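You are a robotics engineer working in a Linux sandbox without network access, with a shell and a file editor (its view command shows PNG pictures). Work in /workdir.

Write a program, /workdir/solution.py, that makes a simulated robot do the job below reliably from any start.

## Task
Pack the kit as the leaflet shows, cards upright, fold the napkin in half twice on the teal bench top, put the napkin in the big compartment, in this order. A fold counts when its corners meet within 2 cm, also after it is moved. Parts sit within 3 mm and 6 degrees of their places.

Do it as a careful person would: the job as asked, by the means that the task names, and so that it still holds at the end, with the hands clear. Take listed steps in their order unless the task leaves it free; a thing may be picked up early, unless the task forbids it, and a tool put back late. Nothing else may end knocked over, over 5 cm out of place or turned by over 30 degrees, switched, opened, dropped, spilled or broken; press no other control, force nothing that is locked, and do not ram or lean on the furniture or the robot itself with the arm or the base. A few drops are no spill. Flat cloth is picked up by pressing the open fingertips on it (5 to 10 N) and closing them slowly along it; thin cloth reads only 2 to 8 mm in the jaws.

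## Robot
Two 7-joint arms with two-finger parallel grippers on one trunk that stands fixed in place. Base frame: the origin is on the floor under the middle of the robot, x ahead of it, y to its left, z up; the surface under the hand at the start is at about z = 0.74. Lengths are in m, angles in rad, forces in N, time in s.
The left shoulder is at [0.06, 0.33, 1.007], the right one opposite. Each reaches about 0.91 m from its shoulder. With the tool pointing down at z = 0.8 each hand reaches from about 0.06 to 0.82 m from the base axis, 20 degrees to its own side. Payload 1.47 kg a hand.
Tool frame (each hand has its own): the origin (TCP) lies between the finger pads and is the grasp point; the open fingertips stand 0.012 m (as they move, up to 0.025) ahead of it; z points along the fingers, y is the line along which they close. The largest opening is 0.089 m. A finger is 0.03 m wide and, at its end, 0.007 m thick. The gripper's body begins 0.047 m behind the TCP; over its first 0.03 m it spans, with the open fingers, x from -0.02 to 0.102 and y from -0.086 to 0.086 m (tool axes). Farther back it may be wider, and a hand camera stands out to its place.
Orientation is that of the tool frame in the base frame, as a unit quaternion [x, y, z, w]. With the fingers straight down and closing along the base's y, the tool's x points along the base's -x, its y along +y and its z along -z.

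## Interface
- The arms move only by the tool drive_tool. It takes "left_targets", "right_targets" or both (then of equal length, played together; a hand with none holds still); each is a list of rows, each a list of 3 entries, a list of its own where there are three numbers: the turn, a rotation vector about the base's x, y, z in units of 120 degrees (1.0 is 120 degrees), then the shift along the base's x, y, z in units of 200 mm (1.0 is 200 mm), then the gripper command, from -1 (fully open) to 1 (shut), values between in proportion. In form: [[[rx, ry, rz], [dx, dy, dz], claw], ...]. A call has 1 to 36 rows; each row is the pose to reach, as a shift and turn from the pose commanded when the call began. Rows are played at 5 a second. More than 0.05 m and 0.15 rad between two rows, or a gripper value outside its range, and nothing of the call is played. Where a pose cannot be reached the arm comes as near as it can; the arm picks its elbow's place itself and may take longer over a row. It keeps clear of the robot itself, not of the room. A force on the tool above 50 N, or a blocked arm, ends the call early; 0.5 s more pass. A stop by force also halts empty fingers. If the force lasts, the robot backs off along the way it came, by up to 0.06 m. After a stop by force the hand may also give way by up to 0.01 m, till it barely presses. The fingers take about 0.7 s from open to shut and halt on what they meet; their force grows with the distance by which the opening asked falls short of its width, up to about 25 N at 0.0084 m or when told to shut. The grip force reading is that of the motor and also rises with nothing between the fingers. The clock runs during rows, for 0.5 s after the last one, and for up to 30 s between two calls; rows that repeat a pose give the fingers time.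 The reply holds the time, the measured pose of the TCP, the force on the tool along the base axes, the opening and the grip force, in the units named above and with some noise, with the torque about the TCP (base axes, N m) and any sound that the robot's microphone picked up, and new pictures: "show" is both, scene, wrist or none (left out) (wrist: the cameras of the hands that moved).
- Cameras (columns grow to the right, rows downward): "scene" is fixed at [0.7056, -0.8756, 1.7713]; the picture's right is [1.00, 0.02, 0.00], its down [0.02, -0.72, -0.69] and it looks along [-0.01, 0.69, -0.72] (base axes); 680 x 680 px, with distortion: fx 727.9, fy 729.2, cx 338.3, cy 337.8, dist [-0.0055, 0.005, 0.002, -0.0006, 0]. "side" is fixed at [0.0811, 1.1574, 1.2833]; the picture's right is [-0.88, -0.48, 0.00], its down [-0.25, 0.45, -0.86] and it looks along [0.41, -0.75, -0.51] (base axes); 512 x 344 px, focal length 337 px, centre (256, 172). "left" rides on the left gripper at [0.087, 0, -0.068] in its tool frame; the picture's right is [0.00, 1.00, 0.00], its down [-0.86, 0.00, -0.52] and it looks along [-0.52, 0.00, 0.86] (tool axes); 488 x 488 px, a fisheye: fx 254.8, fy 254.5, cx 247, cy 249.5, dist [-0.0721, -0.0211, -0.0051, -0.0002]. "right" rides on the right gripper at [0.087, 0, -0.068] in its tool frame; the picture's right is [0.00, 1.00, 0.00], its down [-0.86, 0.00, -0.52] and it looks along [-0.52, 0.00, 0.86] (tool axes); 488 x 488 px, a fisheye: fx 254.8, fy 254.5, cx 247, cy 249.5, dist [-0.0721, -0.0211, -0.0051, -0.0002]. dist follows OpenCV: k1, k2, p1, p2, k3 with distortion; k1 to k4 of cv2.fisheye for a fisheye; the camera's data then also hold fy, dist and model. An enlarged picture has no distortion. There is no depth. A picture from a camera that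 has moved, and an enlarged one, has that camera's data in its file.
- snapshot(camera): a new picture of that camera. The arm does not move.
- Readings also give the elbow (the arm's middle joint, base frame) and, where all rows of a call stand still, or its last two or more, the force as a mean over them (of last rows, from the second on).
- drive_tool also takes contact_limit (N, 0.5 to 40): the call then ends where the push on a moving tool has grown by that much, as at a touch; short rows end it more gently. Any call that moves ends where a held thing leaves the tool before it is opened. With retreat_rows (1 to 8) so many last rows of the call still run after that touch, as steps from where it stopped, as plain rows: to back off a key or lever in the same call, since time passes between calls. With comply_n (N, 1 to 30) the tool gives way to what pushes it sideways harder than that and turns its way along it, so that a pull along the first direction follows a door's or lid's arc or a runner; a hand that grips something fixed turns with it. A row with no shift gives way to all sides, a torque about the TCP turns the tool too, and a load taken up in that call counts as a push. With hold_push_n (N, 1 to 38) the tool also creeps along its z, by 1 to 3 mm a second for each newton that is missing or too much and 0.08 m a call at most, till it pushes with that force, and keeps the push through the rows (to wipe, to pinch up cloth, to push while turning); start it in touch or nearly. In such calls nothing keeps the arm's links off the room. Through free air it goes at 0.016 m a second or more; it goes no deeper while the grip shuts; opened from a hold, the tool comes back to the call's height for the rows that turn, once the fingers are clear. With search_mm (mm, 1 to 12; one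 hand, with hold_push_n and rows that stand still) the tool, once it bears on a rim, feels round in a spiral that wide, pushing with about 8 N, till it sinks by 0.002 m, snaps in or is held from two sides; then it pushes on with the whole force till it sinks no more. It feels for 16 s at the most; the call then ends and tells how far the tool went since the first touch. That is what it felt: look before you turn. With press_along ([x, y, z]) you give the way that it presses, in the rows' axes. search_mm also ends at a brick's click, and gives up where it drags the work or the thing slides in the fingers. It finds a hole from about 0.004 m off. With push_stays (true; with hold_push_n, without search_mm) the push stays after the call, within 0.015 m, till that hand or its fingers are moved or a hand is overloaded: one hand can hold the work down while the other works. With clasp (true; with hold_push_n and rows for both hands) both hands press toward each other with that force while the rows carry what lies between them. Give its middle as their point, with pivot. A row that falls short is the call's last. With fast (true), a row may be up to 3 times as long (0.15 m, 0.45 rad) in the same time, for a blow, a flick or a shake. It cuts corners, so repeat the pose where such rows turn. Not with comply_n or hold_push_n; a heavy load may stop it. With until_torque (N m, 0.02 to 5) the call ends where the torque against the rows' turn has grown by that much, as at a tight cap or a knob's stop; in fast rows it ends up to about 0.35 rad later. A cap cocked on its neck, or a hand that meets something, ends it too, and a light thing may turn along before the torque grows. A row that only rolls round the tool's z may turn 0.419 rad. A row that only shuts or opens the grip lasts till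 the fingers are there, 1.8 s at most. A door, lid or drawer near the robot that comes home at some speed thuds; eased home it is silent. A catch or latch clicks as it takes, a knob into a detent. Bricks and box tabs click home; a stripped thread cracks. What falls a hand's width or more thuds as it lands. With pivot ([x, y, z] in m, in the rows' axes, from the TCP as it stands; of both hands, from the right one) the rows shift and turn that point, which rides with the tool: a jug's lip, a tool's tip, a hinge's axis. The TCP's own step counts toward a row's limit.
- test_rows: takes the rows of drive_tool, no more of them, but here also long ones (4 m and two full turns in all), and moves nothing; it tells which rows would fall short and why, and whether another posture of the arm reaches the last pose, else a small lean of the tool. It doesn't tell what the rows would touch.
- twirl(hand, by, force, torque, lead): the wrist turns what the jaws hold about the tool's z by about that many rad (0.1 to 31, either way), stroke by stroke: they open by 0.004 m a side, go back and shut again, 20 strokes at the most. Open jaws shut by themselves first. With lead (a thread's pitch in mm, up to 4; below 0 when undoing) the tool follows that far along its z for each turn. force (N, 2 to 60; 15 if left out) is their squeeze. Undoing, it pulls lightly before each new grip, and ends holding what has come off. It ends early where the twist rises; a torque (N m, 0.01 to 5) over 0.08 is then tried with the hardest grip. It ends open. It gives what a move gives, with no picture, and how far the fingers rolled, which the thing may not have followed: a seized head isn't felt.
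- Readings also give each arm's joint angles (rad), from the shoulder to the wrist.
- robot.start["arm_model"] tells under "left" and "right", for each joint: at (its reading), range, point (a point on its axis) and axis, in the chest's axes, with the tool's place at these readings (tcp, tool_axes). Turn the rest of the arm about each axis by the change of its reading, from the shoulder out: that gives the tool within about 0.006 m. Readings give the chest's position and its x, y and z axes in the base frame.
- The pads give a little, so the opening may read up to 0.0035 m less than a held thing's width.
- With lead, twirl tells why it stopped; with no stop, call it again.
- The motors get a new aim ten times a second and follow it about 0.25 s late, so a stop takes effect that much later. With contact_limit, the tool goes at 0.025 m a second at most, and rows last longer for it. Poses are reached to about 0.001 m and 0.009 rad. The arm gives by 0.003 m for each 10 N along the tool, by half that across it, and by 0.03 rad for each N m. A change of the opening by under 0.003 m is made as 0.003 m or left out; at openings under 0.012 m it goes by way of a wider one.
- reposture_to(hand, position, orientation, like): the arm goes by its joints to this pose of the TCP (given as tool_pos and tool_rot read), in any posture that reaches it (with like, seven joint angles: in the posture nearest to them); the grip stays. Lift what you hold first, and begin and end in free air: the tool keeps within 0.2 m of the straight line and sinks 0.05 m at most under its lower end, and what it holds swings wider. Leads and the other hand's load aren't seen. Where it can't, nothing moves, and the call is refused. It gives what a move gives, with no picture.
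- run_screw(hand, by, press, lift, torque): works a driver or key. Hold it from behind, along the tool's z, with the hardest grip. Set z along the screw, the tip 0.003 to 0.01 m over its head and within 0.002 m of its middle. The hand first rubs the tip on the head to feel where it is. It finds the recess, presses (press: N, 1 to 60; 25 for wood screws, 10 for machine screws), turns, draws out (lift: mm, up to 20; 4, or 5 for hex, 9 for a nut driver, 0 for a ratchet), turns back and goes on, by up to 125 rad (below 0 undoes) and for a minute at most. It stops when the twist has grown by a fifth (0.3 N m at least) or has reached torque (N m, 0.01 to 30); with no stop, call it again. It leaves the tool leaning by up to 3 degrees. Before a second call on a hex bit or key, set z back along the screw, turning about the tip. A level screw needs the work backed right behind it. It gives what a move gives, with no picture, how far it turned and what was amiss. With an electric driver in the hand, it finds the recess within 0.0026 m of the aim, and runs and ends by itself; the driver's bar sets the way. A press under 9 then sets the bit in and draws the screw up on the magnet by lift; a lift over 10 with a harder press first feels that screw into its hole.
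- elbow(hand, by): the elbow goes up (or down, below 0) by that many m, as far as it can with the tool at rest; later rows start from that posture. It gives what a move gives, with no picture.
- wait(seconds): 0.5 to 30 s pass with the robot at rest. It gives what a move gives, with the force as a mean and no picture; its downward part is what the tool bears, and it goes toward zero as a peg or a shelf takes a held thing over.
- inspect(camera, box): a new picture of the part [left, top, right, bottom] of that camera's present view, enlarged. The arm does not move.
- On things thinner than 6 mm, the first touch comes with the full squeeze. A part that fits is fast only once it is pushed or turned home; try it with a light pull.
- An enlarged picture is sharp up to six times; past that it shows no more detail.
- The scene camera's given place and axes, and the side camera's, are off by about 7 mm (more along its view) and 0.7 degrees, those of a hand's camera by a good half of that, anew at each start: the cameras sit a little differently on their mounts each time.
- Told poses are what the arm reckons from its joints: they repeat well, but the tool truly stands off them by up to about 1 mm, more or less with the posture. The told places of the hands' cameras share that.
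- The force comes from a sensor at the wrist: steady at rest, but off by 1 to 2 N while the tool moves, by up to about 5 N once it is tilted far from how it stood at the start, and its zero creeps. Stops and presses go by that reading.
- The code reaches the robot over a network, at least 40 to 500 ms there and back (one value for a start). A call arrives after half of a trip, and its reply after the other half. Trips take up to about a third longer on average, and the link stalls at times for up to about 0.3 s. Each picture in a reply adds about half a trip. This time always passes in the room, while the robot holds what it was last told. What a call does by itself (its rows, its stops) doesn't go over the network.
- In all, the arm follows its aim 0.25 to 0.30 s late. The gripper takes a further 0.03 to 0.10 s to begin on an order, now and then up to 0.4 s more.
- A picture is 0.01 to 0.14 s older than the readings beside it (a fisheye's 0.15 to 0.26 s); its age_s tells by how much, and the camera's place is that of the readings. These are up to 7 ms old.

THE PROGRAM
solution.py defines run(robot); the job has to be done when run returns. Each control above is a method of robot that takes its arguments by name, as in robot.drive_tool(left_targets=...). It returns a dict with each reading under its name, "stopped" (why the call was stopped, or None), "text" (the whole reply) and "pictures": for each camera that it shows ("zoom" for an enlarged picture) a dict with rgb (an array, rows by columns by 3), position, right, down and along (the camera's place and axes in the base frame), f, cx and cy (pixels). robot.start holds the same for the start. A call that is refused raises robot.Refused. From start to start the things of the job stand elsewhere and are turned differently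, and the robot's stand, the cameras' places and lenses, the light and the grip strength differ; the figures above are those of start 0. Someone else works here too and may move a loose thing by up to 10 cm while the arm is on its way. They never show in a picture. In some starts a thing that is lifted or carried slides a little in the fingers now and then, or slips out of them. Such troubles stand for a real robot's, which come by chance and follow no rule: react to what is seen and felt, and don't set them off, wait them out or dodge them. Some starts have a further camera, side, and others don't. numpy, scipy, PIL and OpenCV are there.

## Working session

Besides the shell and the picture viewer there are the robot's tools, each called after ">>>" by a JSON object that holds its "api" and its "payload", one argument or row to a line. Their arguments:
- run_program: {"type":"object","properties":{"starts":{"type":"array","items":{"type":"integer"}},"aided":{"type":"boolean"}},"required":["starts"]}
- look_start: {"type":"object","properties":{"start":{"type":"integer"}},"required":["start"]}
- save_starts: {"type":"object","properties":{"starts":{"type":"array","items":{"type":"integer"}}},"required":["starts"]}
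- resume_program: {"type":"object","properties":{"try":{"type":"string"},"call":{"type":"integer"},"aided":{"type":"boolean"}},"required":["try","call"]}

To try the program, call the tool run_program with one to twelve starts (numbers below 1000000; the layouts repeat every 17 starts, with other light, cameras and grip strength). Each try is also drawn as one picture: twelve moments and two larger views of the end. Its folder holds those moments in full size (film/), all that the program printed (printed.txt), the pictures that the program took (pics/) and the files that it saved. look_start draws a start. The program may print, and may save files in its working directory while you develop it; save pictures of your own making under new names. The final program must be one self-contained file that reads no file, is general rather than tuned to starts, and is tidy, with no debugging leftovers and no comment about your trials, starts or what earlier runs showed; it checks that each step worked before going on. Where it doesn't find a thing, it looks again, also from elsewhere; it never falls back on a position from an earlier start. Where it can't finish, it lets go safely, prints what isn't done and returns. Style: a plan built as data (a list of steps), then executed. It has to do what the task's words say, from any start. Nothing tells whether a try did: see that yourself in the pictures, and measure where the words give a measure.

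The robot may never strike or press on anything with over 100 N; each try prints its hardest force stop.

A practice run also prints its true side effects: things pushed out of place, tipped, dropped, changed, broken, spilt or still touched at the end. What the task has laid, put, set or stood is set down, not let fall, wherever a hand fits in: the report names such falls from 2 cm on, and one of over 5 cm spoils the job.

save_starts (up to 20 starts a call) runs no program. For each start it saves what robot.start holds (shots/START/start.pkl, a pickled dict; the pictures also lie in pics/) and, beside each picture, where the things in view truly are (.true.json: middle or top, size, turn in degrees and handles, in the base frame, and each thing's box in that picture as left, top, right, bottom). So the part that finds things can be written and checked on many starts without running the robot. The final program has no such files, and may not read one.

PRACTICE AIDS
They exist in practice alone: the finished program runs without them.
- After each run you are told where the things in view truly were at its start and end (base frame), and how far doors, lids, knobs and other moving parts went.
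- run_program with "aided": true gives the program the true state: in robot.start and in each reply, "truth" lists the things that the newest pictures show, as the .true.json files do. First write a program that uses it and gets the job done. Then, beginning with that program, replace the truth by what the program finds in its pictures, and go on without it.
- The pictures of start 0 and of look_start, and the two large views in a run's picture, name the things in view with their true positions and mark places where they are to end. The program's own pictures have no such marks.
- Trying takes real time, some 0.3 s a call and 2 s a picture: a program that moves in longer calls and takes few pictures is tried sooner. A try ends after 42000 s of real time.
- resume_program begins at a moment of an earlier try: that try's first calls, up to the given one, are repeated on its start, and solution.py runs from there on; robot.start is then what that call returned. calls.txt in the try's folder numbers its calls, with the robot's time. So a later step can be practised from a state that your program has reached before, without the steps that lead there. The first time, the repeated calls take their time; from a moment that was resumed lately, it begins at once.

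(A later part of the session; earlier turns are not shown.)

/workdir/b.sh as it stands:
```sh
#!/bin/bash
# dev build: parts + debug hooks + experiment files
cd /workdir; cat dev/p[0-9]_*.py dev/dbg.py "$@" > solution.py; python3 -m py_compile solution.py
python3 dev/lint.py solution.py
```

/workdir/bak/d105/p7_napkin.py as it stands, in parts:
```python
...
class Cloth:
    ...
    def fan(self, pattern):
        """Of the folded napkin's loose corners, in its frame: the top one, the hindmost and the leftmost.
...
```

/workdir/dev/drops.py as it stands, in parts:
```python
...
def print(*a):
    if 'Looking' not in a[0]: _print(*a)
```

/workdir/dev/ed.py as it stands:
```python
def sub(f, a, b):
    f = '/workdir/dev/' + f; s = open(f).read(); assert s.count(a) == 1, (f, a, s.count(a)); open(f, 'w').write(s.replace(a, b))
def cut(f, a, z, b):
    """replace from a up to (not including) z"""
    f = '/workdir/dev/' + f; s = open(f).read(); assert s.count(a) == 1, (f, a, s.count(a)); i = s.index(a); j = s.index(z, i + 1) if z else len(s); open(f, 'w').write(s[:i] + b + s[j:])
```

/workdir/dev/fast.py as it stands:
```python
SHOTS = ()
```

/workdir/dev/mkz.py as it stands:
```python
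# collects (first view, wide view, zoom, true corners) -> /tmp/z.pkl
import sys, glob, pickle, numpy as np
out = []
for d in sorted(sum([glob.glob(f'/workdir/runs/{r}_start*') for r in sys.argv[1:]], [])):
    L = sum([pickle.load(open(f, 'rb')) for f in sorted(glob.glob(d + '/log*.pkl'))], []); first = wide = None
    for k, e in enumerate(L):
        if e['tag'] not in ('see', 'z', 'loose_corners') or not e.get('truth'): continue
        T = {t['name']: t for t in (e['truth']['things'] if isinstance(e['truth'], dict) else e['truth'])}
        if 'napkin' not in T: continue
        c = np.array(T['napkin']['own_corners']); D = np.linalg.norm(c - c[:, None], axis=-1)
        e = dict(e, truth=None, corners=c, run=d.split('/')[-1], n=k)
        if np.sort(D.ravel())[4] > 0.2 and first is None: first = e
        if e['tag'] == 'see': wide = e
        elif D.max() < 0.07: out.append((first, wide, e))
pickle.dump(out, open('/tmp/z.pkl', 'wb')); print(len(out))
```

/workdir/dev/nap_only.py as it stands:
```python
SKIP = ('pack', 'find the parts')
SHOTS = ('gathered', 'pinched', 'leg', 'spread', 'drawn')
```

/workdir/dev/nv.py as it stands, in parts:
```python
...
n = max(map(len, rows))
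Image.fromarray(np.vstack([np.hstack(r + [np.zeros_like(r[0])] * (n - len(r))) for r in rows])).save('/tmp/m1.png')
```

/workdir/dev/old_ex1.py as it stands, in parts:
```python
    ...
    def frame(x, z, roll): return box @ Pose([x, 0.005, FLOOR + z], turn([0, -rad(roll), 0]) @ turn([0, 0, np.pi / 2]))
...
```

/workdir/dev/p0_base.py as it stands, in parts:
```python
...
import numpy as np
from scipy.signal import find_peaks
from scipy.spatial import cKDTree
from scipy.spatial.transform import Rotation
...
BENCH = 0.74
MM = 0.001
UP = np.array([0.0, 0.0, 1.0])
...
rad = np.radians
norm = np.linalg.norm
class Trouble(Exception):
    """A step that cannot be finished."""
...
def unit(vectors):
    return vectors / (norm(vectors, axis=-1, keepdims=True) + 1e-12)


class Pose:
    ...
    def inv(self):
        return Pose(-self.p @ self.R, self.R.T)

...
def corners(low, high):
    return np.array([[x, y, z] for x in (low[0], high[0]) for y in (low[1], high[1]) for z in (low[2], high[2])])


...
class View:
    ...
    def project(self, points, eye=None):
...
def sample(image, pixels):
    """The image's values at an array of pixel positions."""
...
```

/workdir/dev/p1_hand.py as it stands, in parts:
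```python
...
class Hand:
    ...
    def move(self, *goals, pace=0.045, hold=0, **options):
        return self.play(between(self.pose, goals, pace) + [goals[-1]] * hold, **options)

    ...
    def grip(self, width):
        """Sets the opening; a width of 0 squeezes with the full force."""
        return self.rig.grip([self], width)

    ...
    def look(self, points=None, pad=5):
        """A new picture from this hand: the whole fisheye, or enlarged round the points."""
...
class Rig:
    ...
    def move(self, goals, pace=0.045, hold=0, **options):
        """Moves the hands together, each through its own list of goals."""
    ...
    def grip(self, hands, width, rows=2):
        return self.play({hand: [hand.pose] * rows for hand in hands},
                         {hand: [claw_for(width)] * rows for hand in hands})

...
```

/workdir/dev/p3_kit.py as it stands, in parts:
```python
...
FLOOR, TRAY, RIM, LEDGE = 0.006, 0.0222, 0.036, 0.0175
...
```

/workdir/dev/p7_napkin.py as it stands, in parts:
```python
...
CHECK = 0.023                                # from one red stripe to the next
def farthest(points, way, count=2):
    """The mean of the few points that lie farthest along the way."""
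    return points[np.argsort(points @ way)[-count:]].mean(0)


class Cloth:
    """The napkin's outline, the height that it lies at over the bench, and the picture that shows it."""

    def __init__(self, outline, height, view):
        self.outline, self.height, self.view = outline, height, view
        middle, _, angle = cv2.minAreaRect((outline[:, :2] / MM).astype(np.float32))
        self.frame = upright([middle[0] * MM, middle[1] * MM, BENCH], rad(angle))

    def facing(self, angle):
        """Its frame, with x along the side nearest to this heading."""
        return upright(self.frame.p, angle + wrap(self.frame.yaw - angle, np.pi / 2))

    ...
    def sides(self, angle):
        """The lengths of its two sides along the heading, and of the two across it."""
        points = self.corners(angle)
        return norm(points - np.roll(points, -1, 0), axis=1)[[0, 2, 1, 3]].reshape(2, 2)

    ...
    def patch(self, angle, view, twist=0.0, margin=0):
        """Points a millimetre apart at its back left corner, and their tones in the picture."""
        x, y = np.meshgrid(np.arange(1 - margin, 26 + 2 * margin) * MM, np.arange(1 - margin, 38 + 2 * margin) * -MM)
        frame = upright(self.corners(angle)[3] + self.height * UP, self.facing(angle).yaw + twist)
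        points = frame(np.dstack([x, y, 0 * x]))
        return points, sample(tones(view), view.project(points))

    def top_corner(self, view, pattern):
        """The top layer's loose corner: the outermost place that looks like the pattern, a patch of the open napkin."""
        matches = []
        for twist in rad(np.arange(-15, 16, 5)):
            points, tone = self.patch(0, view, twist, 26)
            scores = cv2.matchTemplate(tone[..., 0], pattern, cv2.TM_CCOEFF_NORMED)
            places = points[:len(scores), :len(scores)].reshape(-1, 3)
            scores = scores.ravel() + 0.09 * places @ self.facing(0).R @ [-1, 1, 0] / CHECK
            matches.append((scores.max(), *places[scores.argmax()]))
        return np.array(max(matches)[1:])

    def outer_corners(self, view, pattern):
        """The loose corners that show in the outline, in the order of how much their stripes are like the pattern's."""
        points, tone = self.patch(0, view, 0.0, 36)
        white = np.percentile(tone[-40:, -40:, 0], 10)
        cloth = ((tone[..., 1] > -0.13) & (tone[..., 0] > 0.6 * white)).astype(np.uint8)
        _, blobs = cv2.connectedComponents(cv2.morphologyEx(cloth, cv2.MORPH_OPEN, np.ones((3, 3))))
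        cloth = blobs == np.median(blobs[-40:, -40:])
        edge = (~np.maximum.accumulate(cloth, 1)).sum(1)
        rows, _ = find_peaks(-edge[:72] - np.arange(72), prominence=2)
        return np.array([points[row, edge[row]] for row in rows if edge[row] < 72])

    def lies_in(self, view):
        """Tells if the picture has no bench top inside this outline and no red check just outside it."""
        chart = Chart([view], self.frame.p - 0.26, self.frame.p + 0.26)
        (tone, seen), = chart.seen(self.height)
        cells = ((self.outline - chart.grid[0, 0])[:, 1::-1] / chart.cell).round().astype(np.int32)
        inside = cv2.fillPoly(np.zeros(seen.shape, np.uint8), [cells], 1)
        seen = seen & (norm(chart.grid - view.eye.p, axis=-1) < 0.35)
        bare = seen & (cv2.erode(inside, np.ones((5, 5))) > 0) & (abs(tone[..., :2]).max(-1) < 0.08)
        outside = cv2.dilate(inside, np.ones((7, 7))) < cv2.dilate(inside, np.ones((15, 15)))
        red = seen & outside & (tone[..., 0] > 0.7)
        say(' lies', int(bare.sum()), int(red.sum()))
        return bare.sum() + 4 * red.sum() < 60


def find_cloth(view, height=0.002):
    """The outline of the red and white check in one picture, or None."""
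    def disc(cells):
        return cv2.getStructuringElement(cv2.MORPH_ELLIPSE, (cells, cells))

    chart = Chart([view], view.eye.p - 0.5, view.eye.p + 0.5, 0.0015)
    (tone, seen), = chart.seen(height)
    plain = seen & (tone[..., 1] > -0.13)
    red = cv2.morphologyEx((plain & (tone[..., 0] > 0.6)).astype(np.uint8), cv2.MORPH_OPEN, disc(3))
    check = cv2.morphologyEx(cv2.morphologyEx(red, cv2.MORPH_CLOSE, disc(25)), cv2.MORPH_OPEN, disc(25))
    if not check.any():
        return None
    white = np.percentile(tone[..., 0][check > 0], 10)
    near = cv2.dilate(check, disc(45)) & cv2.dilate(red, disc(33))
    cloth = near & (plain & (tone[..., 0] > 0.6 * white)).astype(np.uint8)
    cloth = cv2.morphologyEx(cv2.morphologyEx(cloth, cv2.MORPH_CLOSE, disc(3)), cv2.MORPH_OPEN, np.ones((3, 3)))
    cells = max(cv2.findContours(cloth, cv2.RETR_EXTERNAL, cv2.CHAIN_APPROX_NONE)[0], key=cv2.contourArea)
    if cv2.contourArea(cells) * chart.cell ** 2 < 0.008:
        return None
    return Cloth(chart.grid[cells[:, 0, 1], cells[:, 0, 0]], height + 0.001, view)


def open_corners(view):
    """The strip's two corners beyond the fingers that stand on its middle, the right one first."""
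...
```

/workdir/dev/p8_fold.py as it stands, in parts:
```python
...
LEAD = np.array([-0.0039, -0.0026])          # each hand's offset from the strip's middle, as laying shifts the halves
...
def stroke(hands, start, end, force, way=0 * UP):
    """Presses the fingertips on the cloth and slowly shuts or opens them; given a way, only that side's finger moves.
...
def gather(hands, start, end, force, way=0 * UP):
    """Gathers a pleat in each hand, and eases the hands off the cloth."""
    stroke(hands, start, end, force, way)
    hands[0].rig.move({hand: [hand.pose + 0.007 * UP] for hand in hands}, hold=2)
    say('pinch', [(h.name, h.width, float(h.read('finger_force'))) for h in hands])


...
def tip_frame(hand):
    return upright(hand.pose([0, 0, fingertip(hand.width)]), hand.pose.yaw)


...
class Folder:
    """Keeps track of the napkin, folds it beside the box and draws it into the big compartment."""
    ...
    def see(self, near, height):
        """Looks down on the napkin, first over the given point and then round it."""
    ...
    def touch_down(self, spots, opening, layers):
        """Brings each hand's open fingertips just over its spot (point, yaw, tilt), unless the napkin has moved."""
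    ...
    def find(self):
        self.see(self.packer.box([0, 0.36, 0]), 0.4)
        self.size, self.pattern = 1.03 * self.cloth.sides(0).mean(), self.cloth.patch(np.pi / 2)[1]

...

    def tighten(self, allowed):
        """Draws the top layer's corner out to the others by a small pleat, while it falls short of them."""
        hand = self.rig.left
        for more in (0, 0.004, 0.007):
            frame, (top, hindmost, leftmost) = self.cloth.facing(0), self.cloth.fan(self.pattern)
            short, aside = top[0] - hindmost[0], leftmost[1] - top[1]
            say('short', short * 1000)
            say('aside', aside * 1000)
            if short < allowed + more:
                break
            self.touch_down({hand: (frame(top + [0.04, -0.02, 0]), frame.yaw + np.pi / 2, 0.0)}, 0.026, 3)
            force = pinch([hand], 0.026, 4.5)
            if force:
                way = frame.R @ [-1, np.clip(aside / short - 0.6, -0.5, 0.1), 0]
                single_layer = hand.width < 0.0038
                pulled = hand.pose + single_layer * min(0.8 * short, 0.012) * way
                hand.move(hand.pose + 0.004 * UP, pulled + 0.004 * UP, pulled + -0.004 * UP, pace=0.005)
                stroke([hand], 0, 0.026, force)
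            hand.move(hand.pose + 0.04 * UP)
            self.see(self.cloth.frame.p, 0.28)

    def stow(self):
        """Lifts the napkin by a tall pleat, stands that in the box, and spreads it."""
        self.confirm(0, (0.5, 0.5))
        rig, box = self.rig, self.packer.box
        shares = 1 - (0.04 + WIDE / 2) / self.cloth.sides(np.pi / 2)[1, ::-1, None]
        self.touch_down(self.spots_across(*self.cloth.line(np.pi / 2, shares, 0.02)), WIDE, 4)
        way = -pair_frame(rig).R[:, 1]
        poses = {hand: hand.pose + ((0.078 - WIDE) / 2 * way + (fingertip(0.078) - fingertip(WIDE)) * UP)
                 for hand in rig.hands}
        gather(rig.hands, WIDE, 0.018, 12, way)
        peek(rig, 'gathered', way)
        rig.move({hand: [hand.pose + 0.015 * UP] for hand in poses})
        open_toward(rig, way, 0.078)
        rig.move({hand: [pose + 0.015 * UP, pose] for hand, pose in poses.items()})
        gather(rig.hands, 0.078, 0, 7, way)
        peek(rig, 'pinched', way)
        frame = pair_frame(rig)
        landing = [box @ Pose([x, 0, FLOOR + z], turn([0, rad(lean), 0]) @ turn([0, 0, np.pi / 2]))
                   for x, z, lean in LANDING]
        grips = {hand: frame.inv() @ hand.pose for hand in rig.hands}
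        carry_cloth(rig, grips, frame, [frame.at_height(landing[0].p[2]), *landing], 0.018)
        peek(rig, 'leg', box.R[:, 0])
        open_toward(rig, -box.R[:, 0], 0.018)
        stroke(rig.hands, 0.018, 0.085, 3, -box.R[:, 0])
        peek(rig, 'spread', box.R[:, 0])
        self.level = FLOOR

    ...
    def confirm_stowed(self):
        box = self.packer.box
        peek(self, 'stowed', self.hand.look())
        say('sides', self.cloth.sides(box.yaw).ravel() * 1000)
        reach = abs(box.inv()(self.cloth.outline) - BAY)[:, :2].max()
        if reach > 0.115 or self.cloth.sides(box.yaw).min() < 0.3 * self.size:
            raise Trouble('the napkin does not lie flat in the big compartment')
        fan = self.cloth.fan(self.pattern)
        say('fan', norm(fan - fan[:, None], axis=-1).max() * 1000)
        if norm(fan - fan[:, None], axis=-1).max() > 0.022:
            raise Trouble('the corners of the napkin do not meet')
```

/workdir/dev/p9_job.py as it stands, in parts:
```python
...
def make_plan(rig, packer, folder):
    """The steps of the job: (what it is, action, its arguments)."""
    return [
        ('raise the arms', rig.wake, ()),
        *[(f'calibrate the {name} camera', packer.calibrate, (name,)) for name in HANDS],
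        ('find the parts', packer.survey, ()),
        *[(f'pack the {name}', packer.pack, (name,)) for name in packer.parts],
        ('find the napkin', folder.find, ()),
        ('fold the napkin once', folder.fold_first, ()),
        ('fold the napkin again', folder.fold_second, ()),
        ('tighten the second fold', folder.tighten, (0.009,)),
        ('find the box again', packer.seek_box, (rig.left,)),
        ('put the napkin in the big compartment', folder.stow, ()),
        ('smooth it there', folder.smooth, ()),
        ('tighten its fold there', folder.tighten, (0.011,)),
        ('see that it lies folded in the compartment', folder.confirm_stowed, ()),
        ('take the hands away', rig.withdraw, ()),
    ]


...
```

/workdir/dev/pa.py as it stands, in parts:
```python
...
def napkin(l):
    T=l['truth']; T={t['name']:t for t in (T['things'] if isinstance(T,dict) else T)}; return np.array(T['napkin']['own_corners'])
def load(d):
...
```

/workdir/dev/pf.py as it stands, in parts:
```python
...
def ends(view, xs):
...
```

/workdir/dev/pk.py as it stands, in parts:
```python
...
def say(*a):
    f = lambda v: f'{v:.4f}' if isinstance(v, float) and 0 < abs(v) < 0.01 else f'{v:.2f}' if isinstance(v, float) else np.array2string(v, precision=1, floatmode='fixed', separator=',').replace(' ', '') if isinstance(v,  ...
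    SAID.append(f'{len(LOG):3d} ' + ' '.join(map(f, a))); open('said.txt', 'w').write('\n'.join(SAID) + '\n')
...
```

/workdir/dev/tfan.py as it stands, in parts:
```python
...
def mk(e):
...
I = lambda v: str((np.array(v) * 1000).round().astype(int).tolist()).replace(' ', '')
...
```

```bash
cd /workdir/dev && cat > e_.py <<'E'
from ed import *
cut('p7_napkin.py', "    def top_corner(self", "    def lies_in(self, view):", '''    def top_corner(self, view, pattern):
        """The top layer's loose corner: the outermost place that looks like the pattern, a patch of the open napkin."""
        matches = []
        for twist in rad(np.arange(-15, 16, 5)):
            points, tone = self.patch(0, view, twist, 26)
            scores = cv2.matchTemplate(tone[..., 0], pattern[..., 0], cv2.TM_CCOEFF_NORMED)
            places = points[:len(scores), :len(scores)].reshape(-1, 3)
            scores = scores.ravel() + 0.09 * places @ self.facing(0).R @ [-1, 1, 0] / CHECK
            matches.append((scores.max(), *places[scores.argmax()]))
        return np.array(max(matches)[1:])

    def outer_corners(self, view):
        """The hindmost and the leftmost of the folded napkin's loose corners."""
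        points, tone = self.patch(0, view, margin=36)
        white = np.percentile(tone[-40:, -40:, 0], 10)
        cloth = ((tone[..., 1] > -0.13) & (tone[..., 0] > 0.6 * white)).astype(np.uint8)[:75, :75]
        cells = largest_outline(cv2.morphologyEx(cloth, cv2.MORPH_OPEN, np.ones((3, 3))))
        outline = points[cells[:, 1], cells[:, 0]] if len(cells) > 80 else self.outline
        return np.array([farthest(outline, self.facing(0).R @ way) for way in ([-1, 0.28, 0], [-0.35, 1, 0])])

''')
sub('p7_napkin.py', "class Cloth:\n", '''def largest_outline(mask):
    """The columns and rows round the mask's largest blob."""
    outlines = cv2.findContours(np.ascontiguousarray(mask), cv2.RETR_EXTERNAL, cv2.CHAIN_APPROX_NONE)[0]
    return max(outlines, key=cv2.contourArea, default=np.zeros((1, 1, 2), np.int32))[:, 0]


class Cloth:
''')
sub('p7_napkin.py', "    cells = max(cv2.findContours(cloth, cv2.RETR_EXTERNAL, cv2.CHAIN_APPROX_NONE)[0], key=cv2.contourArea)\n", "    cells = largest_outline(cloth)\n")
sub('p7_napkin.py', "chart.grid[cells[:, 0, 1], cells[:, 0, 0]]", "chart.grid[cells[:, 1], cells[:, 0]]")
sub('p0_base.py', "from scipy.signal import find_peaks\n", "")
sub('p8_fold.py', "self.size, self.pattern = 1.03 * self.cloth.sides(0).mean(), self.cloth.patch(np.pi / 2)[1]", "self.size, self.pattern = 1.03 * self.cloth.sides(0).mean(), self.cloth.patch(np.pi / 2, self.cloth.view)[1]")
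cut('p8_fold.py', "    def tighten(self, allowed):", "    def stow(self):", '''    def loose_corners(self):
        """The folded napkin's top corner, its outer ones, and how far apart they all are."""
        view = self.hand.look(self.cloth.outline, pad=20)
        top, outer = self.cloth.top_corner(view, self.pattern), self.cloth.outer_corners(view)
        spread = norm([*(outer - top), outer[1] - outer[0]], axis=1).max()
        say('fan', str((self.cloth.facing(0).R.T @ (outer - top).T * 1000)[:2].round().astype(int).tolist()).replace(' ', ''), round(spread * 1000))
        return top, outer, spread

    def even_corners(self):
        """Works the top layer's corner in between the others, by gathering and spreading a ripple on the move."""
        hand = self.rig.left
        for allowed in np.linspace(0.011, 0.018, 8):
            frame, (top, outer, spread) = self.cloth.facing(0), self.loose_corners()
            gap = max(outer - top, key=norm)
            if norm(gap) < allowed and spread < 0.018:
                break
            shift = unit(gap) * np.clip(1.6 * norm(outer.mean(0) - top), 0.008, 0.013)
            point = top + frame.R @ [0.041, -0.015, BENCH - top[2]]
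            self.touch_down({hand: (point, frame.yaw + np.pi / 2, 0.0)}, 0.04, 2)
            stroke([hand], 0.04, 0.016, 6, -shift / 0.024)
            stroke([hand], 0.016, 0.04, 6, shift / 0.024)
            hand.move(hand.pose + 0.04 * UP)
            self.see(frame.p, 0.28)

''')
cut('p8_fold.py', "        fan = self.cloth.fan(self.pattern)\n", "            raise Trouble('the corners of the napkin do not meet')", "        if self.loose_corners()[2] > 0.02:\n")
sub('p9_job.py', "('tighten the second fold', folder.tighten, (0.009,))", "('even its corners', folder.even_corners, ())")
sub('p9_job.py', "('tighten its fold there', folder.tighten, (0.011,))", "('even its corners there', folder.even_corners, ())")
E
python3 e_.py; cat > ex4.py <<'E'

_find = Folder.find
def find(self):
    self.rig.rng = rng = np.random.default_rng(int(self.rig.robot.start['left_tool_pos'][0] * 1e4)); bias = rng.choice([-0.004, 0.003]); LEAD[0] += bias; say('BIAS', bias * 1000); _find(self)
Folder.find = find
_pm = pinch_middle
def pinch_middle(rig, along):
    out = _pm(rig, along); kind = rig.rng.integers(2); H = rig.hands
    for left in (3, 2, 1, 0):
        low = {h: h.pose for h in H}
        rig.move({h: [h.pose + 0.015 * UP] for h in H}, hold=3); ends = open_corners(rig.left.look())
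        s = np.array([(ends.mean(0) - tip_frame(hand).p) @ unit(ends[0] - ends[1]) for hand in H]) - 0.0028
        say('BIAS', 'AB'[kind], (s * 1000).round(1), round(norm(ends[0] - ends[1]) * 500))
        if left == 3: span = norm(ends[0] - ends[1]) / 2
        if not left or norm([2.1 * s[0], 1.55 * (s[0] - s[1])]) < 0.006 or norm(ends[0] - ends[1]) < 0.124: break
        s = s.clip(-0.007, 0.007); w = (0.02, 0.03)[kind]
        rig.move({h: [low[h] + -0.005 * kind * UP] for h in H})
        if kind: stroke(H, 0, w, 8)
        else: rig.grip(H, w)
        rig.move({h: [low[h] + 0.003 * UP, low[h] + (0.003 * UP + d * along), low[h] + (d * along - 0.002 * UP)] for h, d in zip(H, s)}, pace=0.01)
        gather(H, w, 0, 11)
    return out + span - norm(ends[0] - ends[1]) / 2
E
cd .. && ./b.sh dev/pk.py dev/full.py dev/nap_only.py dev/fast.py dev/ex4.py; sed -n 155,176p dev/p1_hand.py; sed -n 46,52p dev/p1_hand.py
cat > dev/tz.py <<'E'
from tfan import *
from PIL import Image
Z=pickle.load(open('/tmp/z.pkl','rb')); E=[]; ims=[]; cache={}
for first,wide,e in Z[::int(sys.argv[1])]:
    c=e['corners'][[1,2,3,0]]; level = FLOOR * (c[:, 2].min() > BENCH + 0.004)
    if e['run'] not in cache: v=mk(first); cache[e['run']]=find_cloth(v).patch(np.pi/2, v)[1]
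    pat=cache[e['run']]; w=mk(wide); z=mk(e); z.wide=w
    cl=find_cloth(w, level+0.002); f=cl.facing(0); t=f.inv()(c)[:,:2]
    top=f.inv()(cl.top_corner(z,pat))[:2]; out=f.inv()(cl.outer_corners(z))[:,:2]; al=np.vstack([top,out])
    near=norm(out[:,None]-t,axis=-1).argmin(1); oe=out-t[near]
    a,b=norm(al-al[:,None],axis=-1).max(), norm(c-c[:,None],axis=-1).max()
    E.append([level>0,*(top-t[0])*1000,*oe.mean(0)*1000,(a-b)*1000])
    if (abs(a-b)>0.005 and max(a,b)>.016) or abs(top-t[0]).max()>.005 or abs(oe).max()>.006:
        print(len(ims), e['run'],e['n'],int(level>0),'true',I(t-t[0]),'top',I(top-t[0]),'out',I(out-t[0]),I([a,b]))
        m=t.mean(0); x,y=np.meshgrid(m[0]+np.arange(-30,50,1/3)*MM, m[1]-np.arange(-30,50,1/3)*MM)
        im=sample(z.rgb, z.project(f(np.dstack([x,y,0*x+cl.height])))).astype(np.uint8).copy(); P=lambda q:(int((q[0]-m[0]+.03)*3000), int((m[1]-q[1]+.03)*3000))
        for k in range(4): p=P(t[k]); cv2.circle(im,p,2,(255,255,0),-1); cv2.putText(im,str(k+1),(p[0]-12,p[1]-3),0,.45,(255,255,0),1)
        for q in out: cv2.circle(im,P(q),3,(0,255,0),1)
        cv2.circle(im,P(top),5,(0,0,255),1); ims.append(im)
E=np.array(E); np.set_printoptions(precision=1, suppress=True)
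for l in (0,1): print(l,(E[:,0]==l).sum(), np.median(E[E[:,0]==l],0)[1:], E[E[:,0]==l].std(0)[1:])
if ims:
    ims=ims[:15]; ims+=[ims[0]*0]*(-len(ims)%5)
    Image.fromarray(np.vstack([np.hstack(ims[i:i+5]) for i in range(0,len(ims),5)])).save('/tmp/m1.png')
E
cd dev; python3 mkz.py 115; python3 tz.py 2
```

```text
    def play(self, paths, claws, **options):
        """Drives each hand through its poses, one a row; tells why that ended early, if it did."""
        starts = {hand: hand.pose for hand in paths}
        steps = {hand: [(starts[hand], hand.claw)] for hand in paths}
        for k, poses in enumerate(zip(*paths.values())):
            gaps = np.array([steps[hand][-1][0].gap(pose) for hand, pose in zip(paths, poses)])
            count = int((gaps / [0.049, 0.147]).max()) + 1
            for hand, pose in zip(paths, poses):
                last, claw = steps[hand][-1][0], claws[hand][k] if hand in claws else hand.claw
                steps[hand] += [(last.toward(pose, (j + 1) / count), claw) for j in range(count)]
        for first in range(1, max(map(len, steps.values())), 36):
            rows = {}
            for hand in paths:
                part = steps[hand][first:first + 36]
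                rows[hand.name + '_targets'] = [row(starts[hand], pose, claw) for pose, claw in part]
                starts[hand], hand.claw = part[-1]
            reply = self.note(self.robot.drive_tool(**rows, **options))
            short = [str(value) for key, value in reply.items() if 'out of reach' in key]
            if reply['stopped'] or short:
                return reply['stopped'] or 'out of reach: ' + short[0]
        return None

    def pose(self):
        return Pose(self.read('tool_pos'), Rotation.from_quat(self.read('tool_rot')).as_matrix())

    @property
    def width(self):
        return float(self.read('gripper_width'))

104
0 115_start137 55 1 true [[0,0],[22,9],[9,-3],[10,1]] top [1,-1] out [[-1,-2],[11,4]] [13,24]
1 115_start137 67 1 true [[0,0],[27,8],[12,-2],[13,2]] top [3,0] out [[1,-3],[3,0]] [4,28]
0 12 [ 1.  -0.2  0.3 -0.5  0.4] [0.7 1.7 0.7 0.6 1.7]
1 40 [ 1.5  0.2  0.1 -0.4  0.2] [1.  1.4 0.8 0.9 4.8]
```

```bash
cd /workdir && sed -i 's/self.hand.look(self.cloth.outline, pad=20)/self.hand.look(self.cloth.outline, pad=12)/' dev/p8_fold.py && ./b.sh dev/pk.py dev/full.py dev/nap_only.py dev/fast.py dev/ex4.py; cat > dev/sq.py <<'E'
import sys, glob, re
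for d in sorted(glob.glob(f'runs/{sys.argv[1]}_start*'), key=lambda s: int(s.split('start')[1])):
    L = [l[4:].strip() for l in open(d + '/said.txt')]
    o = []
    for l in L:
        if l.startswith('BIAS'): o.append(l[5:].replace('  ', ' '))
        if l.startswith('fan'): o.append('v' + l.split()[-1] + ';')
        if l.startswith('seen SQ'): o.append(''.join(l.split()[3:7:2] + l.split()[7:8]))
        if l.startswith('== put'): o.append('PUT')
        if l.startswith('TROUBLE'): o.append(l)
    print(d.split('start')[1], ' '.join(o))
E
```

```text
(no output)
```

>>> {"api": "run_program", "payload": {
  "starts": [145,146,147,148,149,150,151,152],
  "aided": true
}}

```text
start 145: the program ran to its end; ended at 587 s after 330 calls; force stops 0; side effects: none; picture: runs/117_start145/film.png
truly, at the start (base frame, m): gift box middle [0.628, -0.052, 0.758], turned -91.0 degrees; dill seed jar middle [0.62, -0.397, 0.773], turned 153.0 degrees; mustard seed jar middle [0.483, -0.329, 0.773], turned -65.0 degrees; chilli flake jar middle [0.695, -0.274, 0.773], turned 47.0 degrees; peppercorn jar middle [0.513, -0.44, 0.773], turned -20.0 degrees; garlic bulb middle [0.69, -0.454, 0.766], turned 136.0 degrees; salt pot middle [0.575, -0.311, 0.769], turned 104.0 degrees; vinegar bottle middle [0.815, -0.398, 0.793], turned 61.0 degrees; wooden tamper middle [0.672, -0.348, 0.785], turned 90.0 degrees; box divider middle [0.573, -0.215, 0.767], turned 0.0 degrees; gift card middle [0.743, -0.214, 0.773], turned 0.0 degrees; kit price ticket middle [0.861, -0.306, 0.769], turned -97.0 degrees; napkin middle [0.583, 0.301, 0.742], its own corners [[0.415, 0.439, 0.741], [0.446, 0.134, 0.741], [0.752, 0.159, 0.741], [0.72, 0.473, 0.741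]], 92% lying open; teal bench top top [0.613, 0.09, 0.74], turned -90.0 degrees; big compartment top [0.572, -0.052, 0.746], turned -91.0 degrees; cup tread middle [0.488, -0.81, 0.746], turned -90.0 degrees
truly, at the end (base frame, m): gift box middle [0.628, -0.052, 0.758], turned -91.0 degrees; dill seed jar middle [0.62, -0.397, 0.773], turned 153.0 degrees; mustard seed jar middle [0.483, -0.329, 0.773], turned -65.0 degrees; chilli flake jar middle [0.695, -0.274, 0.773], turned 47.0 degrees; peppercorn jar middle [0.513, -0.44, 0.773], turned -20.0 degrees; garlic bulb middle [0.69, -0.454, 0.766], turned 136.0 degrees; salt pot middle [0.575, -0.311, 0.769], turned 104.0 degrees; vinegar bottle middle [0.815, -0.398, 0.793], turned 61.0 degrees; wooden tamper middle [0.672, -0.348, 0.785], turned 90.0 degrees; box divider middle [0.573, -0.215, 0.767], turned 0.0 degrees; gift card middle [0.743, -0.214, 0.773], turned 0.0 degrees; kit price ticket middle [0.861, -0.306, 0.769], turned -97.0 degrees; napkin middle [0.549, -0.051, 0.751], its own corners [[0.478, 0.018, 0.747], [0.478, 0.019, 0.758], [0.472, 0.017, 0.747], [0.476, 0.019, 0.748]], 23% lying open; teal bench top top [0.613, 0.09, 0.74], turned -90.0 degrees; big compartment top [0.572, -0.052, 0.746], turned -91.0 degrees; cup tread middle [0.488, -0.81, 0.746], turned -90.0 degrees

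start 146: the program ran to its end; ended at 466 s after 299 calls; force stops 0; side effects: none; picture: runs/117_start146/film.png
truly, at the start (base frame, m): gift box middle [0.581, -0.028, 0.758], turned -92.0 degrees; dill seed jar middle [0.396, -0.299, 0.773], turned -117.0 degrees; mustard seed jar middle [0.856, -0.261, 0.773], turned -14.0 degrees; chilli flake jar middle [0.62, -0.314, 0.773], turned -172.0 degrees; peppercorn jar middle [0.504, -0.462, 0.773], turned 13.0 degrees; garlic bulb middle [0.366, -0.386, 0.766], turned 112.0 degrees; salt pot middle [0.938, -0.289, 0.769], turned 136.0 degrees; vinegar bottle middle [0.519, -0.307, 0.793], turned 26.0 degrees; wooden tamper middle [0.593, -0.395, 0.785], turned 179.0 degrees; box divider middle [0.584, -0.208, 0.767], turned 2.0 degrees; gift card middle [0.754, -0.201, 0.773], turned 2.0 degrees; kit price ticket middle [0.703, -0.38, 0.769], turned -73.0 degrees; napkin middle [0.604, 0.291, 0.742], its own corners [[0.468, 0.461, 0.741], [0.435, 0.157, 0.741], [0.739, 0.117, 0.741], [0.774, 0.43, 0.741]], 92% lying open; teal bench top top [0.613, 0.09, 0.74], turned -90.0 degrees; big compartment top [0.526, -0.025, 0.746], turned -92.0 degrees; divider rack middle [0.639, -0.206, 0.748], turned 2.0 degrees
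truly, at the end (base frame, m): gift box middle [0.581, -0.028, 0.758], turned -92.0 degrees; dill seed jar middle [0.396, -0.299, 0.773], turned -117.0 degrees; mustard seed jar middle [0.856, -0.261, 0.773], turned -14.0 degrees; chilli flake jar middle [0.62, -0.314, 0.773], turned -172.0 degrees; peppercorn jar middle [0.504, -0.462, 0.773], turned 13.0 degrees; garlic bulb middle [0.366, -0.386, 0.766], turned 112.0 degrees; salt pot middle [0.938, -0.289, 0.769], turned 136.0 degrees; vinegar bottle middle [0.519, -0.307, 0.793], turned 26.0 degrees; wooden tamper middle [0.593, -0.395, 0.785], turned 179.0 degrees; box divider middle [0.584, -0.208, 0.767], turned 2.0 degrees; gift card middle [0.754, -0.201, 0.773], turned 2.0 degrees; kit price ticket middle [0.703, -0.38, 0.769], turned -73.0 degrees; napkin middle [0.513, -0.023, 0.751], its own corners [[0.46, 0.06, 0.747], [0.445, 0.06, 0.749], [0.439, 0.059, 0.747], [0.441, 0.051, 0.747]], 23% lying open; teal bench top top [0.613, 0.09, 0.74], turned -90.0 degrees; big compartment top [0.526, -0.025, 0.746], turned -92.0 degrees; cup tread middle [0.488, -0.81, 0.746], turned -90.0 degrees

start 147: the program ran to its end; ended at 793 s after 476 calls; force stops 0; side effects: none; picture: runs/117_start147/film.png
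truly, at the start (base frame, m): gift box middle [0.576, -0.142, 0.758], turned -85.0 degrees; dill seed jar middle [0.677, -0.525, 0.773], turned -157.0 degrees; mustard seed jar middle [0.644, -0.418, 0.773], turned -173.0 degrees; chilli flake jar middle [0.866, -0.337, 0.773], turned 50.0 degrees; peppercorn jar middle [0.528, -0.514, 0.773], turned -112.0 degrees; garlic bulb middle [0.704, -0.415, 0.766], turned -147.0 degrees; salt pot middle [0.507, -0.441, 0.769], turned 86.0 degrees; vinegar bottle middle [0.365, -0.49, 0.793], turned 17.0 degrees; wooden tamper middle [0.354, -0.382, 0.785], turned -50.0 degrees; box divider middle [0.55, -0.344, 0.767], turned -1.0 degrees; gift card middle [0.72, -0.345, 0.773], turned -1.0 degrees; kit price ticket middle [0.855, -0.428, 0.769], turned -71.0 degrees; napkin middle [0.594, 0.24, 0.742], its own corners [[0.439, 0.393, 0.741], [0.442, 0.087, 0.741], [0.749, 0.084, 0.741], [0.745, 0.399, 0.741]], 92% lying open; teal bench top top [0.613, -0.01, 0.74], turned -90.0 degrees; big compartment top [0.52, -0.147, 0.746], turned -85.0 degrees
truly, at the end (base frame, m): gift box middle [0.576, -0.142, 0.758], turned -85.0 degrees; dill seed jar middle [0.677, -0.525, 0.773], turned -157.0 degrees; mustard seed jar middle [0.644, -0.418, 0.773], turned -173.0 degrees; chilli flake jar middle [0.866, -0.337, 0.773], turned 50.0 degrees; peppercorn jar middle [0.528, -0.514, 0.773], turned -112.0 degrees; garlic bulb middle [0.704, -0.415, 0.766], turned -147.0 degrees; salt pot middle [0.507, -0.441, 0.769], turned 86.0 degrees; vinegar bottle middle [0.365, -0.49, 0.793], turned 17.0 degrees; wooden tamper middle [0.354, -0.382, 0.785], turned -50.0 degrees; box divider middle [0.55, -0.344, 0.767], turned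 -1.0 degrees; gift card middle [0.72, -0.345, 0.773], turned -1.0 degrees; kit price ticket middle [0.855, -0.428, 0.769], turned -71.0 degrees; napkin middle [0.522, -0.147, 0.751], its own corners [[0.454, -0.071, 0.747], [0.441, -0.082, 0.748], [0.43, -0.091, 0.747], [0.451, -0.073, 0.747]], 25% lying open; teal bench top top [0.613, -0.01, 0.74], turned -90.0 degrees; big compartment top [0.52, -0.147, 0.746], turned -85.0 degrees; cup tread middle [0.488, -0.91, 0.746], turned -90.0 degrees
TROUBLE see that it lies folded in the compartment the corners of the napkin do not meet

start 148: the program ran to its end; ended at 449 s after 282 calls; force stops 0; side effects: none; picture: runs/117_start148/film.png
truly, at the start (base frame, m): gift box middle [0.631, -0.054, 0.758], turned -89.0 degrees; dill seed jar middle [0.807, -0.435, 0.773], turned -137.0 degrees; mustard seed jar middle [0.908, -0.223, 0.773], turned 74.0 degrees; chilli flake jar middle [0.334, -0.267, 0.773], turned 25.0 degrees; peppercorn jar middle [0.466, -0.315, 0.773], turned -101.0 degrees; garlic bulb middle [0.705, -0.31, 0.766], turned 104.0 degrees; salt pot middle [0.536, -0.286, 0.769], turned 152.0 degrees; vinegar bottle middle [0.376, -0.092, 0.793], turned -84.0 degrees; wooden tamper middle [0.669, -0.374, 0.785], turned 114.0 degrees; box divider middle [0.573, -0.215, 0.767], turned 0.0 degrees; gift card middle [0.743, -0.214, 0.773], turned 0.0 degrees; kit price ticket middle [0.845, -0.301, 0.769], turned -64.0 degrees; napkin middle [0.639, 0.336, 0.742], its own corners [[0.456, 0.455, 0.741], [0.521, 0.155, 0.741], [0.823, 0.214, 0.741], [0.756, 0.522, 0.741]], 92% lying open; teal bench top top [0.613, 0.09, 0.74], turned -90.0 degrees; big compartment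 top [0.575, -0.054, 0.746], turned -89.0 degrees; cup tread middle [0.488, -0.81, 0.746], turned -90.0 degrees
truly, at the end (base frame, m): gift box middle [0.631, -0.054, 0.758], turned -89.0 degrees; dill seed jar middle [0.807, -0.435, 0.773], turned -137.0 degrees; mustard seed jar middle [0.908, -0.223, 0.773], turned 74.0 degrees; chilli flake jar middle [0.334, -0.267, 0.773], turned 25.0 degrees; peppercorn jar middle [0.466, -0.315, 0.773], turned -101.0 degrees; garlic bulb middle [0.705, -0.31, 0.766], turned 104.0 degrees; salt pot middle [0.536, -0.286, 0.769], turned 152.0 degrees; vinegar bottle middle [0.376, -0.092, 0.793], turned -84.0 degrees; wooden tamper middle [0.669, -0.374, 0.785], turned 114.0 degrees; box divider middle [0.573, -0.215, 0.767], turned 0.0 degrees; gift card middle [0.743, -0.214, 0.773], turned 0.0 degrees; kit price ticket middle [0.845, -0.301, 0.769], turned -64.0 degrees; napkin middle [0.569, -0.056, 0.752], its own corners [[0.49, 0.014, 0.747], [0.492, 0.015, 0.749], [0.497, 0.019, 0.749], [0.49, 0.01, 0.747]], 23% lying open; teal bench top top [0.613, 0.09, 0.74], turned -90.0 degrees; big compartment top [0.575, -0.054, 0.746], turned -89.0 degrees; cup tread middle [0.488, -0.81, 0.746], turned -90.0 degrees

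start 149: the program ran to its end; ended at 437 s after 266 calls; force stops 0; side effects: none; picture: runs/117_start149/film.png
truly, at the start (base frame, m): gift box middle [0.539, -0.045, 0.758], turned -94.0 degrees; dill seed jar middle [0.846, -0.418, 0.773], turned -64.0 degrees; mustard seed jar middle [0.859, -0.278, 0.773], turned 66.0 degrees; chilli flake jar middle [0.42, -0.447, 0.773], turned 81.0 degrees; peppercorn jar middle [0.653, -0.426, 0.773], turned 119.0 degrees; garlic bulb middle [0.432, -0.336, 0.766], turned 50.0 degrees; salt pot middle [0.341, -0.279, 0.769], turned -44.0 degrees; vinegar bottle middle [0.591, -0.415, 0.793], turned -179.0 degrees; wooden tamper middle [0.747, -0.411, 0.785], turned 158.0 degrees; box divider middle [0.546, -0.238, 0.767], turned 6.0 degrees; gift card middle [0.715, -0.22, 0.773], turned 6.0 degrees; kit price ticket middle [0.669, -0.351, 0.769], turned -52.0 degrees; napkin middle [0.547, 0.282, 0.742], its own corners [[0.361, 0.395, 0.741], [0.434, 0.098, 0.741], [0.734, 0.166, 0.741], [0.658, 0.471, 0.741]], 92% lying open; teal bench top top [0.613, 0.09, 0.74], turned -90.0 degrees; big compartment top [0.483, -0.041, 0.746], turned -94.0 degrees; cup tread middle [0.488, -0.81, 0.746], turned -90.0 degrees
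truly, at the end (base frame, m): gift box middle [0.539, -0.045, 0.758], turned -94.0 degrees; dill seed jar middle [0.846, -0.418, 0.773], turned -64.0 degrees; mustard seed jar middle [0.859, -0.278, 0.773], turned 66.0 degrees; chilli flake jar middle [0.42, -0.447, 0.773], turned 81.0 degrees; peppercorn jar middle [0.653, -0.426, 0.773], turned 119.0 degrees; garlic bulb middle [0.432, -0.336, 0.766], turned 50.0 degrees; salt pot middle [0.341, -0.279, 0.769], turned -44.0 degrees; vinegar bottle middle [0.591, -0.415, 0.793], turned -179.0 degrees; wooden tamper middle [0.747, -0.411, 0.785], turned 158.0 degrees; box divider middle [0.546, -0.238, 0.767], turned 6.0 degrees; gift card middle [0.715, -0.22, 0.773], turned 6.0 degrees; kit price ticket middle [0.669, -0.351, 0.769], turned -52.0 degrees; napkin middle [0.476, -0.039, 0.75], its own corners [[0.409, 0.036, 0.747], [0.408, 0.042, 0.749], [0.401, 0.04, 0.749], [0.407, 0.034, 0.747]], 25% lying open; teal bench top top [0.613, 0.09, 0.74], turned -90.0 degrees; big compartment top [0.483, -0.041, 0.746], turned -94.0 degrees; cup tread middle [0.488, -0.81, 0.746], turned -90.0 degrees

start 150: the program ran to its end; ended at 439 s after 279 calls; force stops 0; side effects: none; picture: runs/117_start150/film.png
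truly, at the start (base frame, m): gift box middle [0.596, -0.058, 0.758], turned -92.0 degrees; dill seed jar middle [0.568, -0.393, 0.773], turned 87.0 degrees; mustard seed jar middle [0.349, -0.262, 0.773], turned 153.0 degrees; chilli flake jar middle [0.718, -0.356, 0.773], turned -125.0 degrees; peppercorn jar middle [0.459, -0.272, 0.773], turned 100.0 degrees; garlic bulb middle [0.634, -0.376, 0.766], turned -5.0 degrees; salt pot middle [0.63, -0.299, 0.769], turned -148.0 degrees; vinegar bottle middle [0.804, -0.395, 0.793], turned -172.0 degrees; wooden tamper middle [0.383, -0.347, 0.785], turned -41.0 degrees; box divider middle [0.573, -0.215, 0.767], turned 0.0 degrees; gift card middle [0.743, -0.214, 0.773], turned 0.0 degrees; kit price ticket middle [0.859, -0.208, 0.769], turned -95.0 degrees; napkin middle [0.635, 0.311, 0.742], its own corners [[0.459, 0.44, 0.741], [0.507, 0.137, 0.741], [0.812, 0.179, 0.741], [0.762, 0.49, 0.741]], 93% lying open; teal bench top top [0.613, 0.09, 0.74], turned -90.0 degrees; big compartment top [0.54, -0.056, 0.746], turned -92.0 degrees; cup tread middle [0.488, -0.81, 0.746], turned -90.0 degrees
truly, at the end (base frame, m): gift box middle [0.596, -0.058, 0.758], turned -92.0 degrees; dill seed jar middle [0.568, -0.393, 0.773], turned 87.0 degrees; mustard seed jar middle [0.349, -0.262, 0.773], turned 153.0 degrees; chilli flake jar middle [0.718, -0.356, 0.773], turned -125.0 degrees; peppercorn jar middle [0.459, -0.272, 0.773], turned 100.0 degrees; garlic bulb middle [0.634, -0.376, 0.766], turned -5.0 degrees; salt pot middle [0.63, -0.299, 0.769], turned -148.0 degrees; vinegar bottle middle [0.804, -0.395, 0.793], turned -172.0 degrees; wooden tamper middle [0.383, -0.347, 0.785], turned -41.0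 degrees; box divider middle [0.573, -0.215, 0.767], turned 0.0 degrees; gift card middle [0.743, -0.214, 0.773], turned 0.0 degrees; kit price ticket middle [0.859, -0.208, 0.769], turned -95.0 degrees; napkin middle [0.528, -0.052, 0.751], its own corners [[0.462, 0.027, 0.747], [0.464, 0.024, 0.749], [0.457, 0.022, 0.749], [0.461, 0.024, 0.747]], 23% lying open; teal bench top top [0.613, 0.09, 0.74], turned -90.0 degrees; big compartment top [0.54, -0.056, 0.746], turned -92.0 degrees; cup tread middle [0.488, -0.81, 0.746], turned -90.0 degrees

start 151: the program ran to its end; ended at 405 s after 258 calls; force stops 0; side effects: none; picture: runs/117_start151/film.png
truly, at the start (base frame, m): gift box middle [0.616, -0.059, 0.758], turned -90.0 degrees; dill seed jar middle [0.904, -0.138, 0.773], turned -79.0 degrees; mustard seed jar middle [0.374, -0.208, 0.773], turned -154.0 degrees; chilli flake jar middle [0.464, -0.326, 0.773], turned -51.0 degrees; peppercorn jar middle [0.669, -0.356, 0.773], turned 107.0 degrees; garlic bulb middle [0.55, -0.31, 0.766], turned -27.0 degrees; salt pot middle [0.635, -0.285, 0.769], turned 35.0 degrees; vinegar bottle middle [0.533, -0.427, 0.793], turned -173.0 degrees; wooden tamper middle [0.32, -0.292, 0.785], turned 84.0 degrees; box divider middle [0.544, -0.213, 0.767], turned -1.0 degrees; gift card middle [0.714, -0.215, 0.773], turned -1.0 degrees; kit price ticket middle [0.731, -0.381, 0.769], turned -96.0 degrees; napkin middle [0.559, 0.305, 0.742], its own corners [[0.377, 0.425, 0.741], [0.44, 0.125, 0.741], [0.742, 0.182, 0.741], [0.677, 0.49, 0.741]], 93% lying open; teal bench top top [0.613, 0.09, 0.74], turned -90.0 degrees; big compartment top [0.56, -0.058, 0.746], turned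 -90.0 degrees; divider rack middle [0.599, -0.213, 0.748], turned -1.0 degrees
truly, at the end (base frame, m): gift box middle [0.616, -0.059, 0.758], turned -90.0 degrees; dill seed jar middle [0.904, -0.138, 0.773], turned -79.0 degrees; mustard seed jar middle [0.374, -0.208, 0.773], turned -154.0 degrees; chilli flake jar middle [0.464, -0.326, 0.773], turned -51.0 degrees; peppercorn jar middle [0.669, -0.356, 0.773], turned 107.0 degrees; garlic bulb middle [0.55, -0.31, 0.766], turned -27.0 degrees; salt pot middle [0.635, -0.285, 0.769], turned 35.0 degrees; vinegar bottle middle [0.533, -0.427, 0.793], turned -173.0 degrees; wooden tamper middle [0.32, -0.292, 0.785], turned 84.0 degrees; box divider middle [0.544, -0.213, 0.767], turned -1.0 degrees; gift card middle [0.714, -0.215, 0.773], turned -1.0 degrees; kit price ticket middle [0.731, -0.381, 0.769], turned -96.0 degrees; napkin middle [0.556, -0.054, 0.75], its own corners [[0.48, 0.022, 0.747], [0.483, 0.017, 0.749], [0.478, 0.013, 0.749], [0.48, 0.018, 0.747]], 24% lying open; teal bench top top [0.613, 0.09, 0.74], turned -90.0 degrees; big compartment top [0.56, -0.058, 0.746], turned -90.0 degrees; cup tread middle [0.488, -0.81, 0.746], turned -90.0 degrees

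start 152: the program ran to its end; ended at 562 s after 350 calls; force stops 2, the hardest at 50 N; side effects: none; picture: runs/117_start152/film.png
truly, at the start (base frame, m): gift box middle [0.621, -0.134, 0.758], turned -94.0 degrees; dill seed jar middle [0.443, -0.386, 0.773], turned 58.0 degrees; mustard seed jar middle [0.481, -0.544, 0.773], turned 55.0 degrees; chilli flake jar middle [0.851, -0.415, 0.773], turned 173.0 degrees; peppercorn jar middle [0.49, -0.447, 0.773], turned 52.0 degrees; garlic bulb middle [0.681, -0.391, 0.766], turned 88.0 degrees; salt pot middle [0.313, -0.372, 0.769], turned 44.0 degrees; vinegar bottle middle [0.824, -0.316, 0.793], turned -100.0 degrees; wooden tamper middle [0.642, -0.473, 0.785], turned 61.0 degrees; box divider middle [0.528, -0.31, 0.767], turned 1.0 degrees; gift card middle [0.698, -0.305, 0.773], turned 1.0 degrees; kit price ticket middle [0.743, -0.399, 0.769], turned -82.0 degrees; napkin middle [0.617, 0.219, 0.742], its own corners [[0.451, 0.359, 0.741], [0.478, 0.054, 0.741], [0.784, 0.075, 0.741], [0.756, 0.389, 0.741]], 93% lying open; teal bench top top [0.613, -0.01, 0.74], turned -90.0 degrees; big compartment top [0.565, -0.13, 0.746], turned -94.0 degrees; divider rack middle [0.583, -0.308, 0.748], turned 1.0 degrees
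truly, at the end (base frame, m): gift box middle [0.621, -0.134, 0.758], turned -94.0 degrees; dill seed jar middle [0.443, -0.386, 0.773], turned 58.0 degrees; mustard seed jar middle [0.481, -0.544, 0.773], turned 55.0 degrees; chilli flake jar middle [0.851, -0.415, 0.773], turned 173.0 degrees; peppercorn jar middle [0.49, -0.447, 0.773], turned 52.0 degrees; garlic bulb middle [0.681, -0.391, 0.766], turned 88.0 degrees; salt pot middle [0.313, -0.372, 0.769], turned 44.0 degrees; vinegar bottle middle [0.824, -0.316, 0.793], turned -100.0 degrees; wooden tamper middle [0.642, -0.473, 0.785], turned 61.0 degrees; box divider middle [0.528, -0.31, 0.767], turned 1.0 degrees; gift card middle [0.698, -0.305, 0.773], turned 1.0 degrees; kit price ticket middle [0.743, -0.399, 0.769], turned -82.0 degrees; napkin middle [0.555, -0.129, 0.751], its own corners [[0.493, -0.056, 0.747], [0.476, -0.057, 0.749], [0.471, -0.06, 0.748], [0.475, -0.07, 0.747]], 23% lying open; teal bench top top [0.613, -0.01, 0.74], turned -90.0 degrees; big compartment top [0.565, -0.13, 0.746], turned -94.0 degrees; cup tread middle [0.488, -0.91, 0.746], turned -90.0 degrees
```

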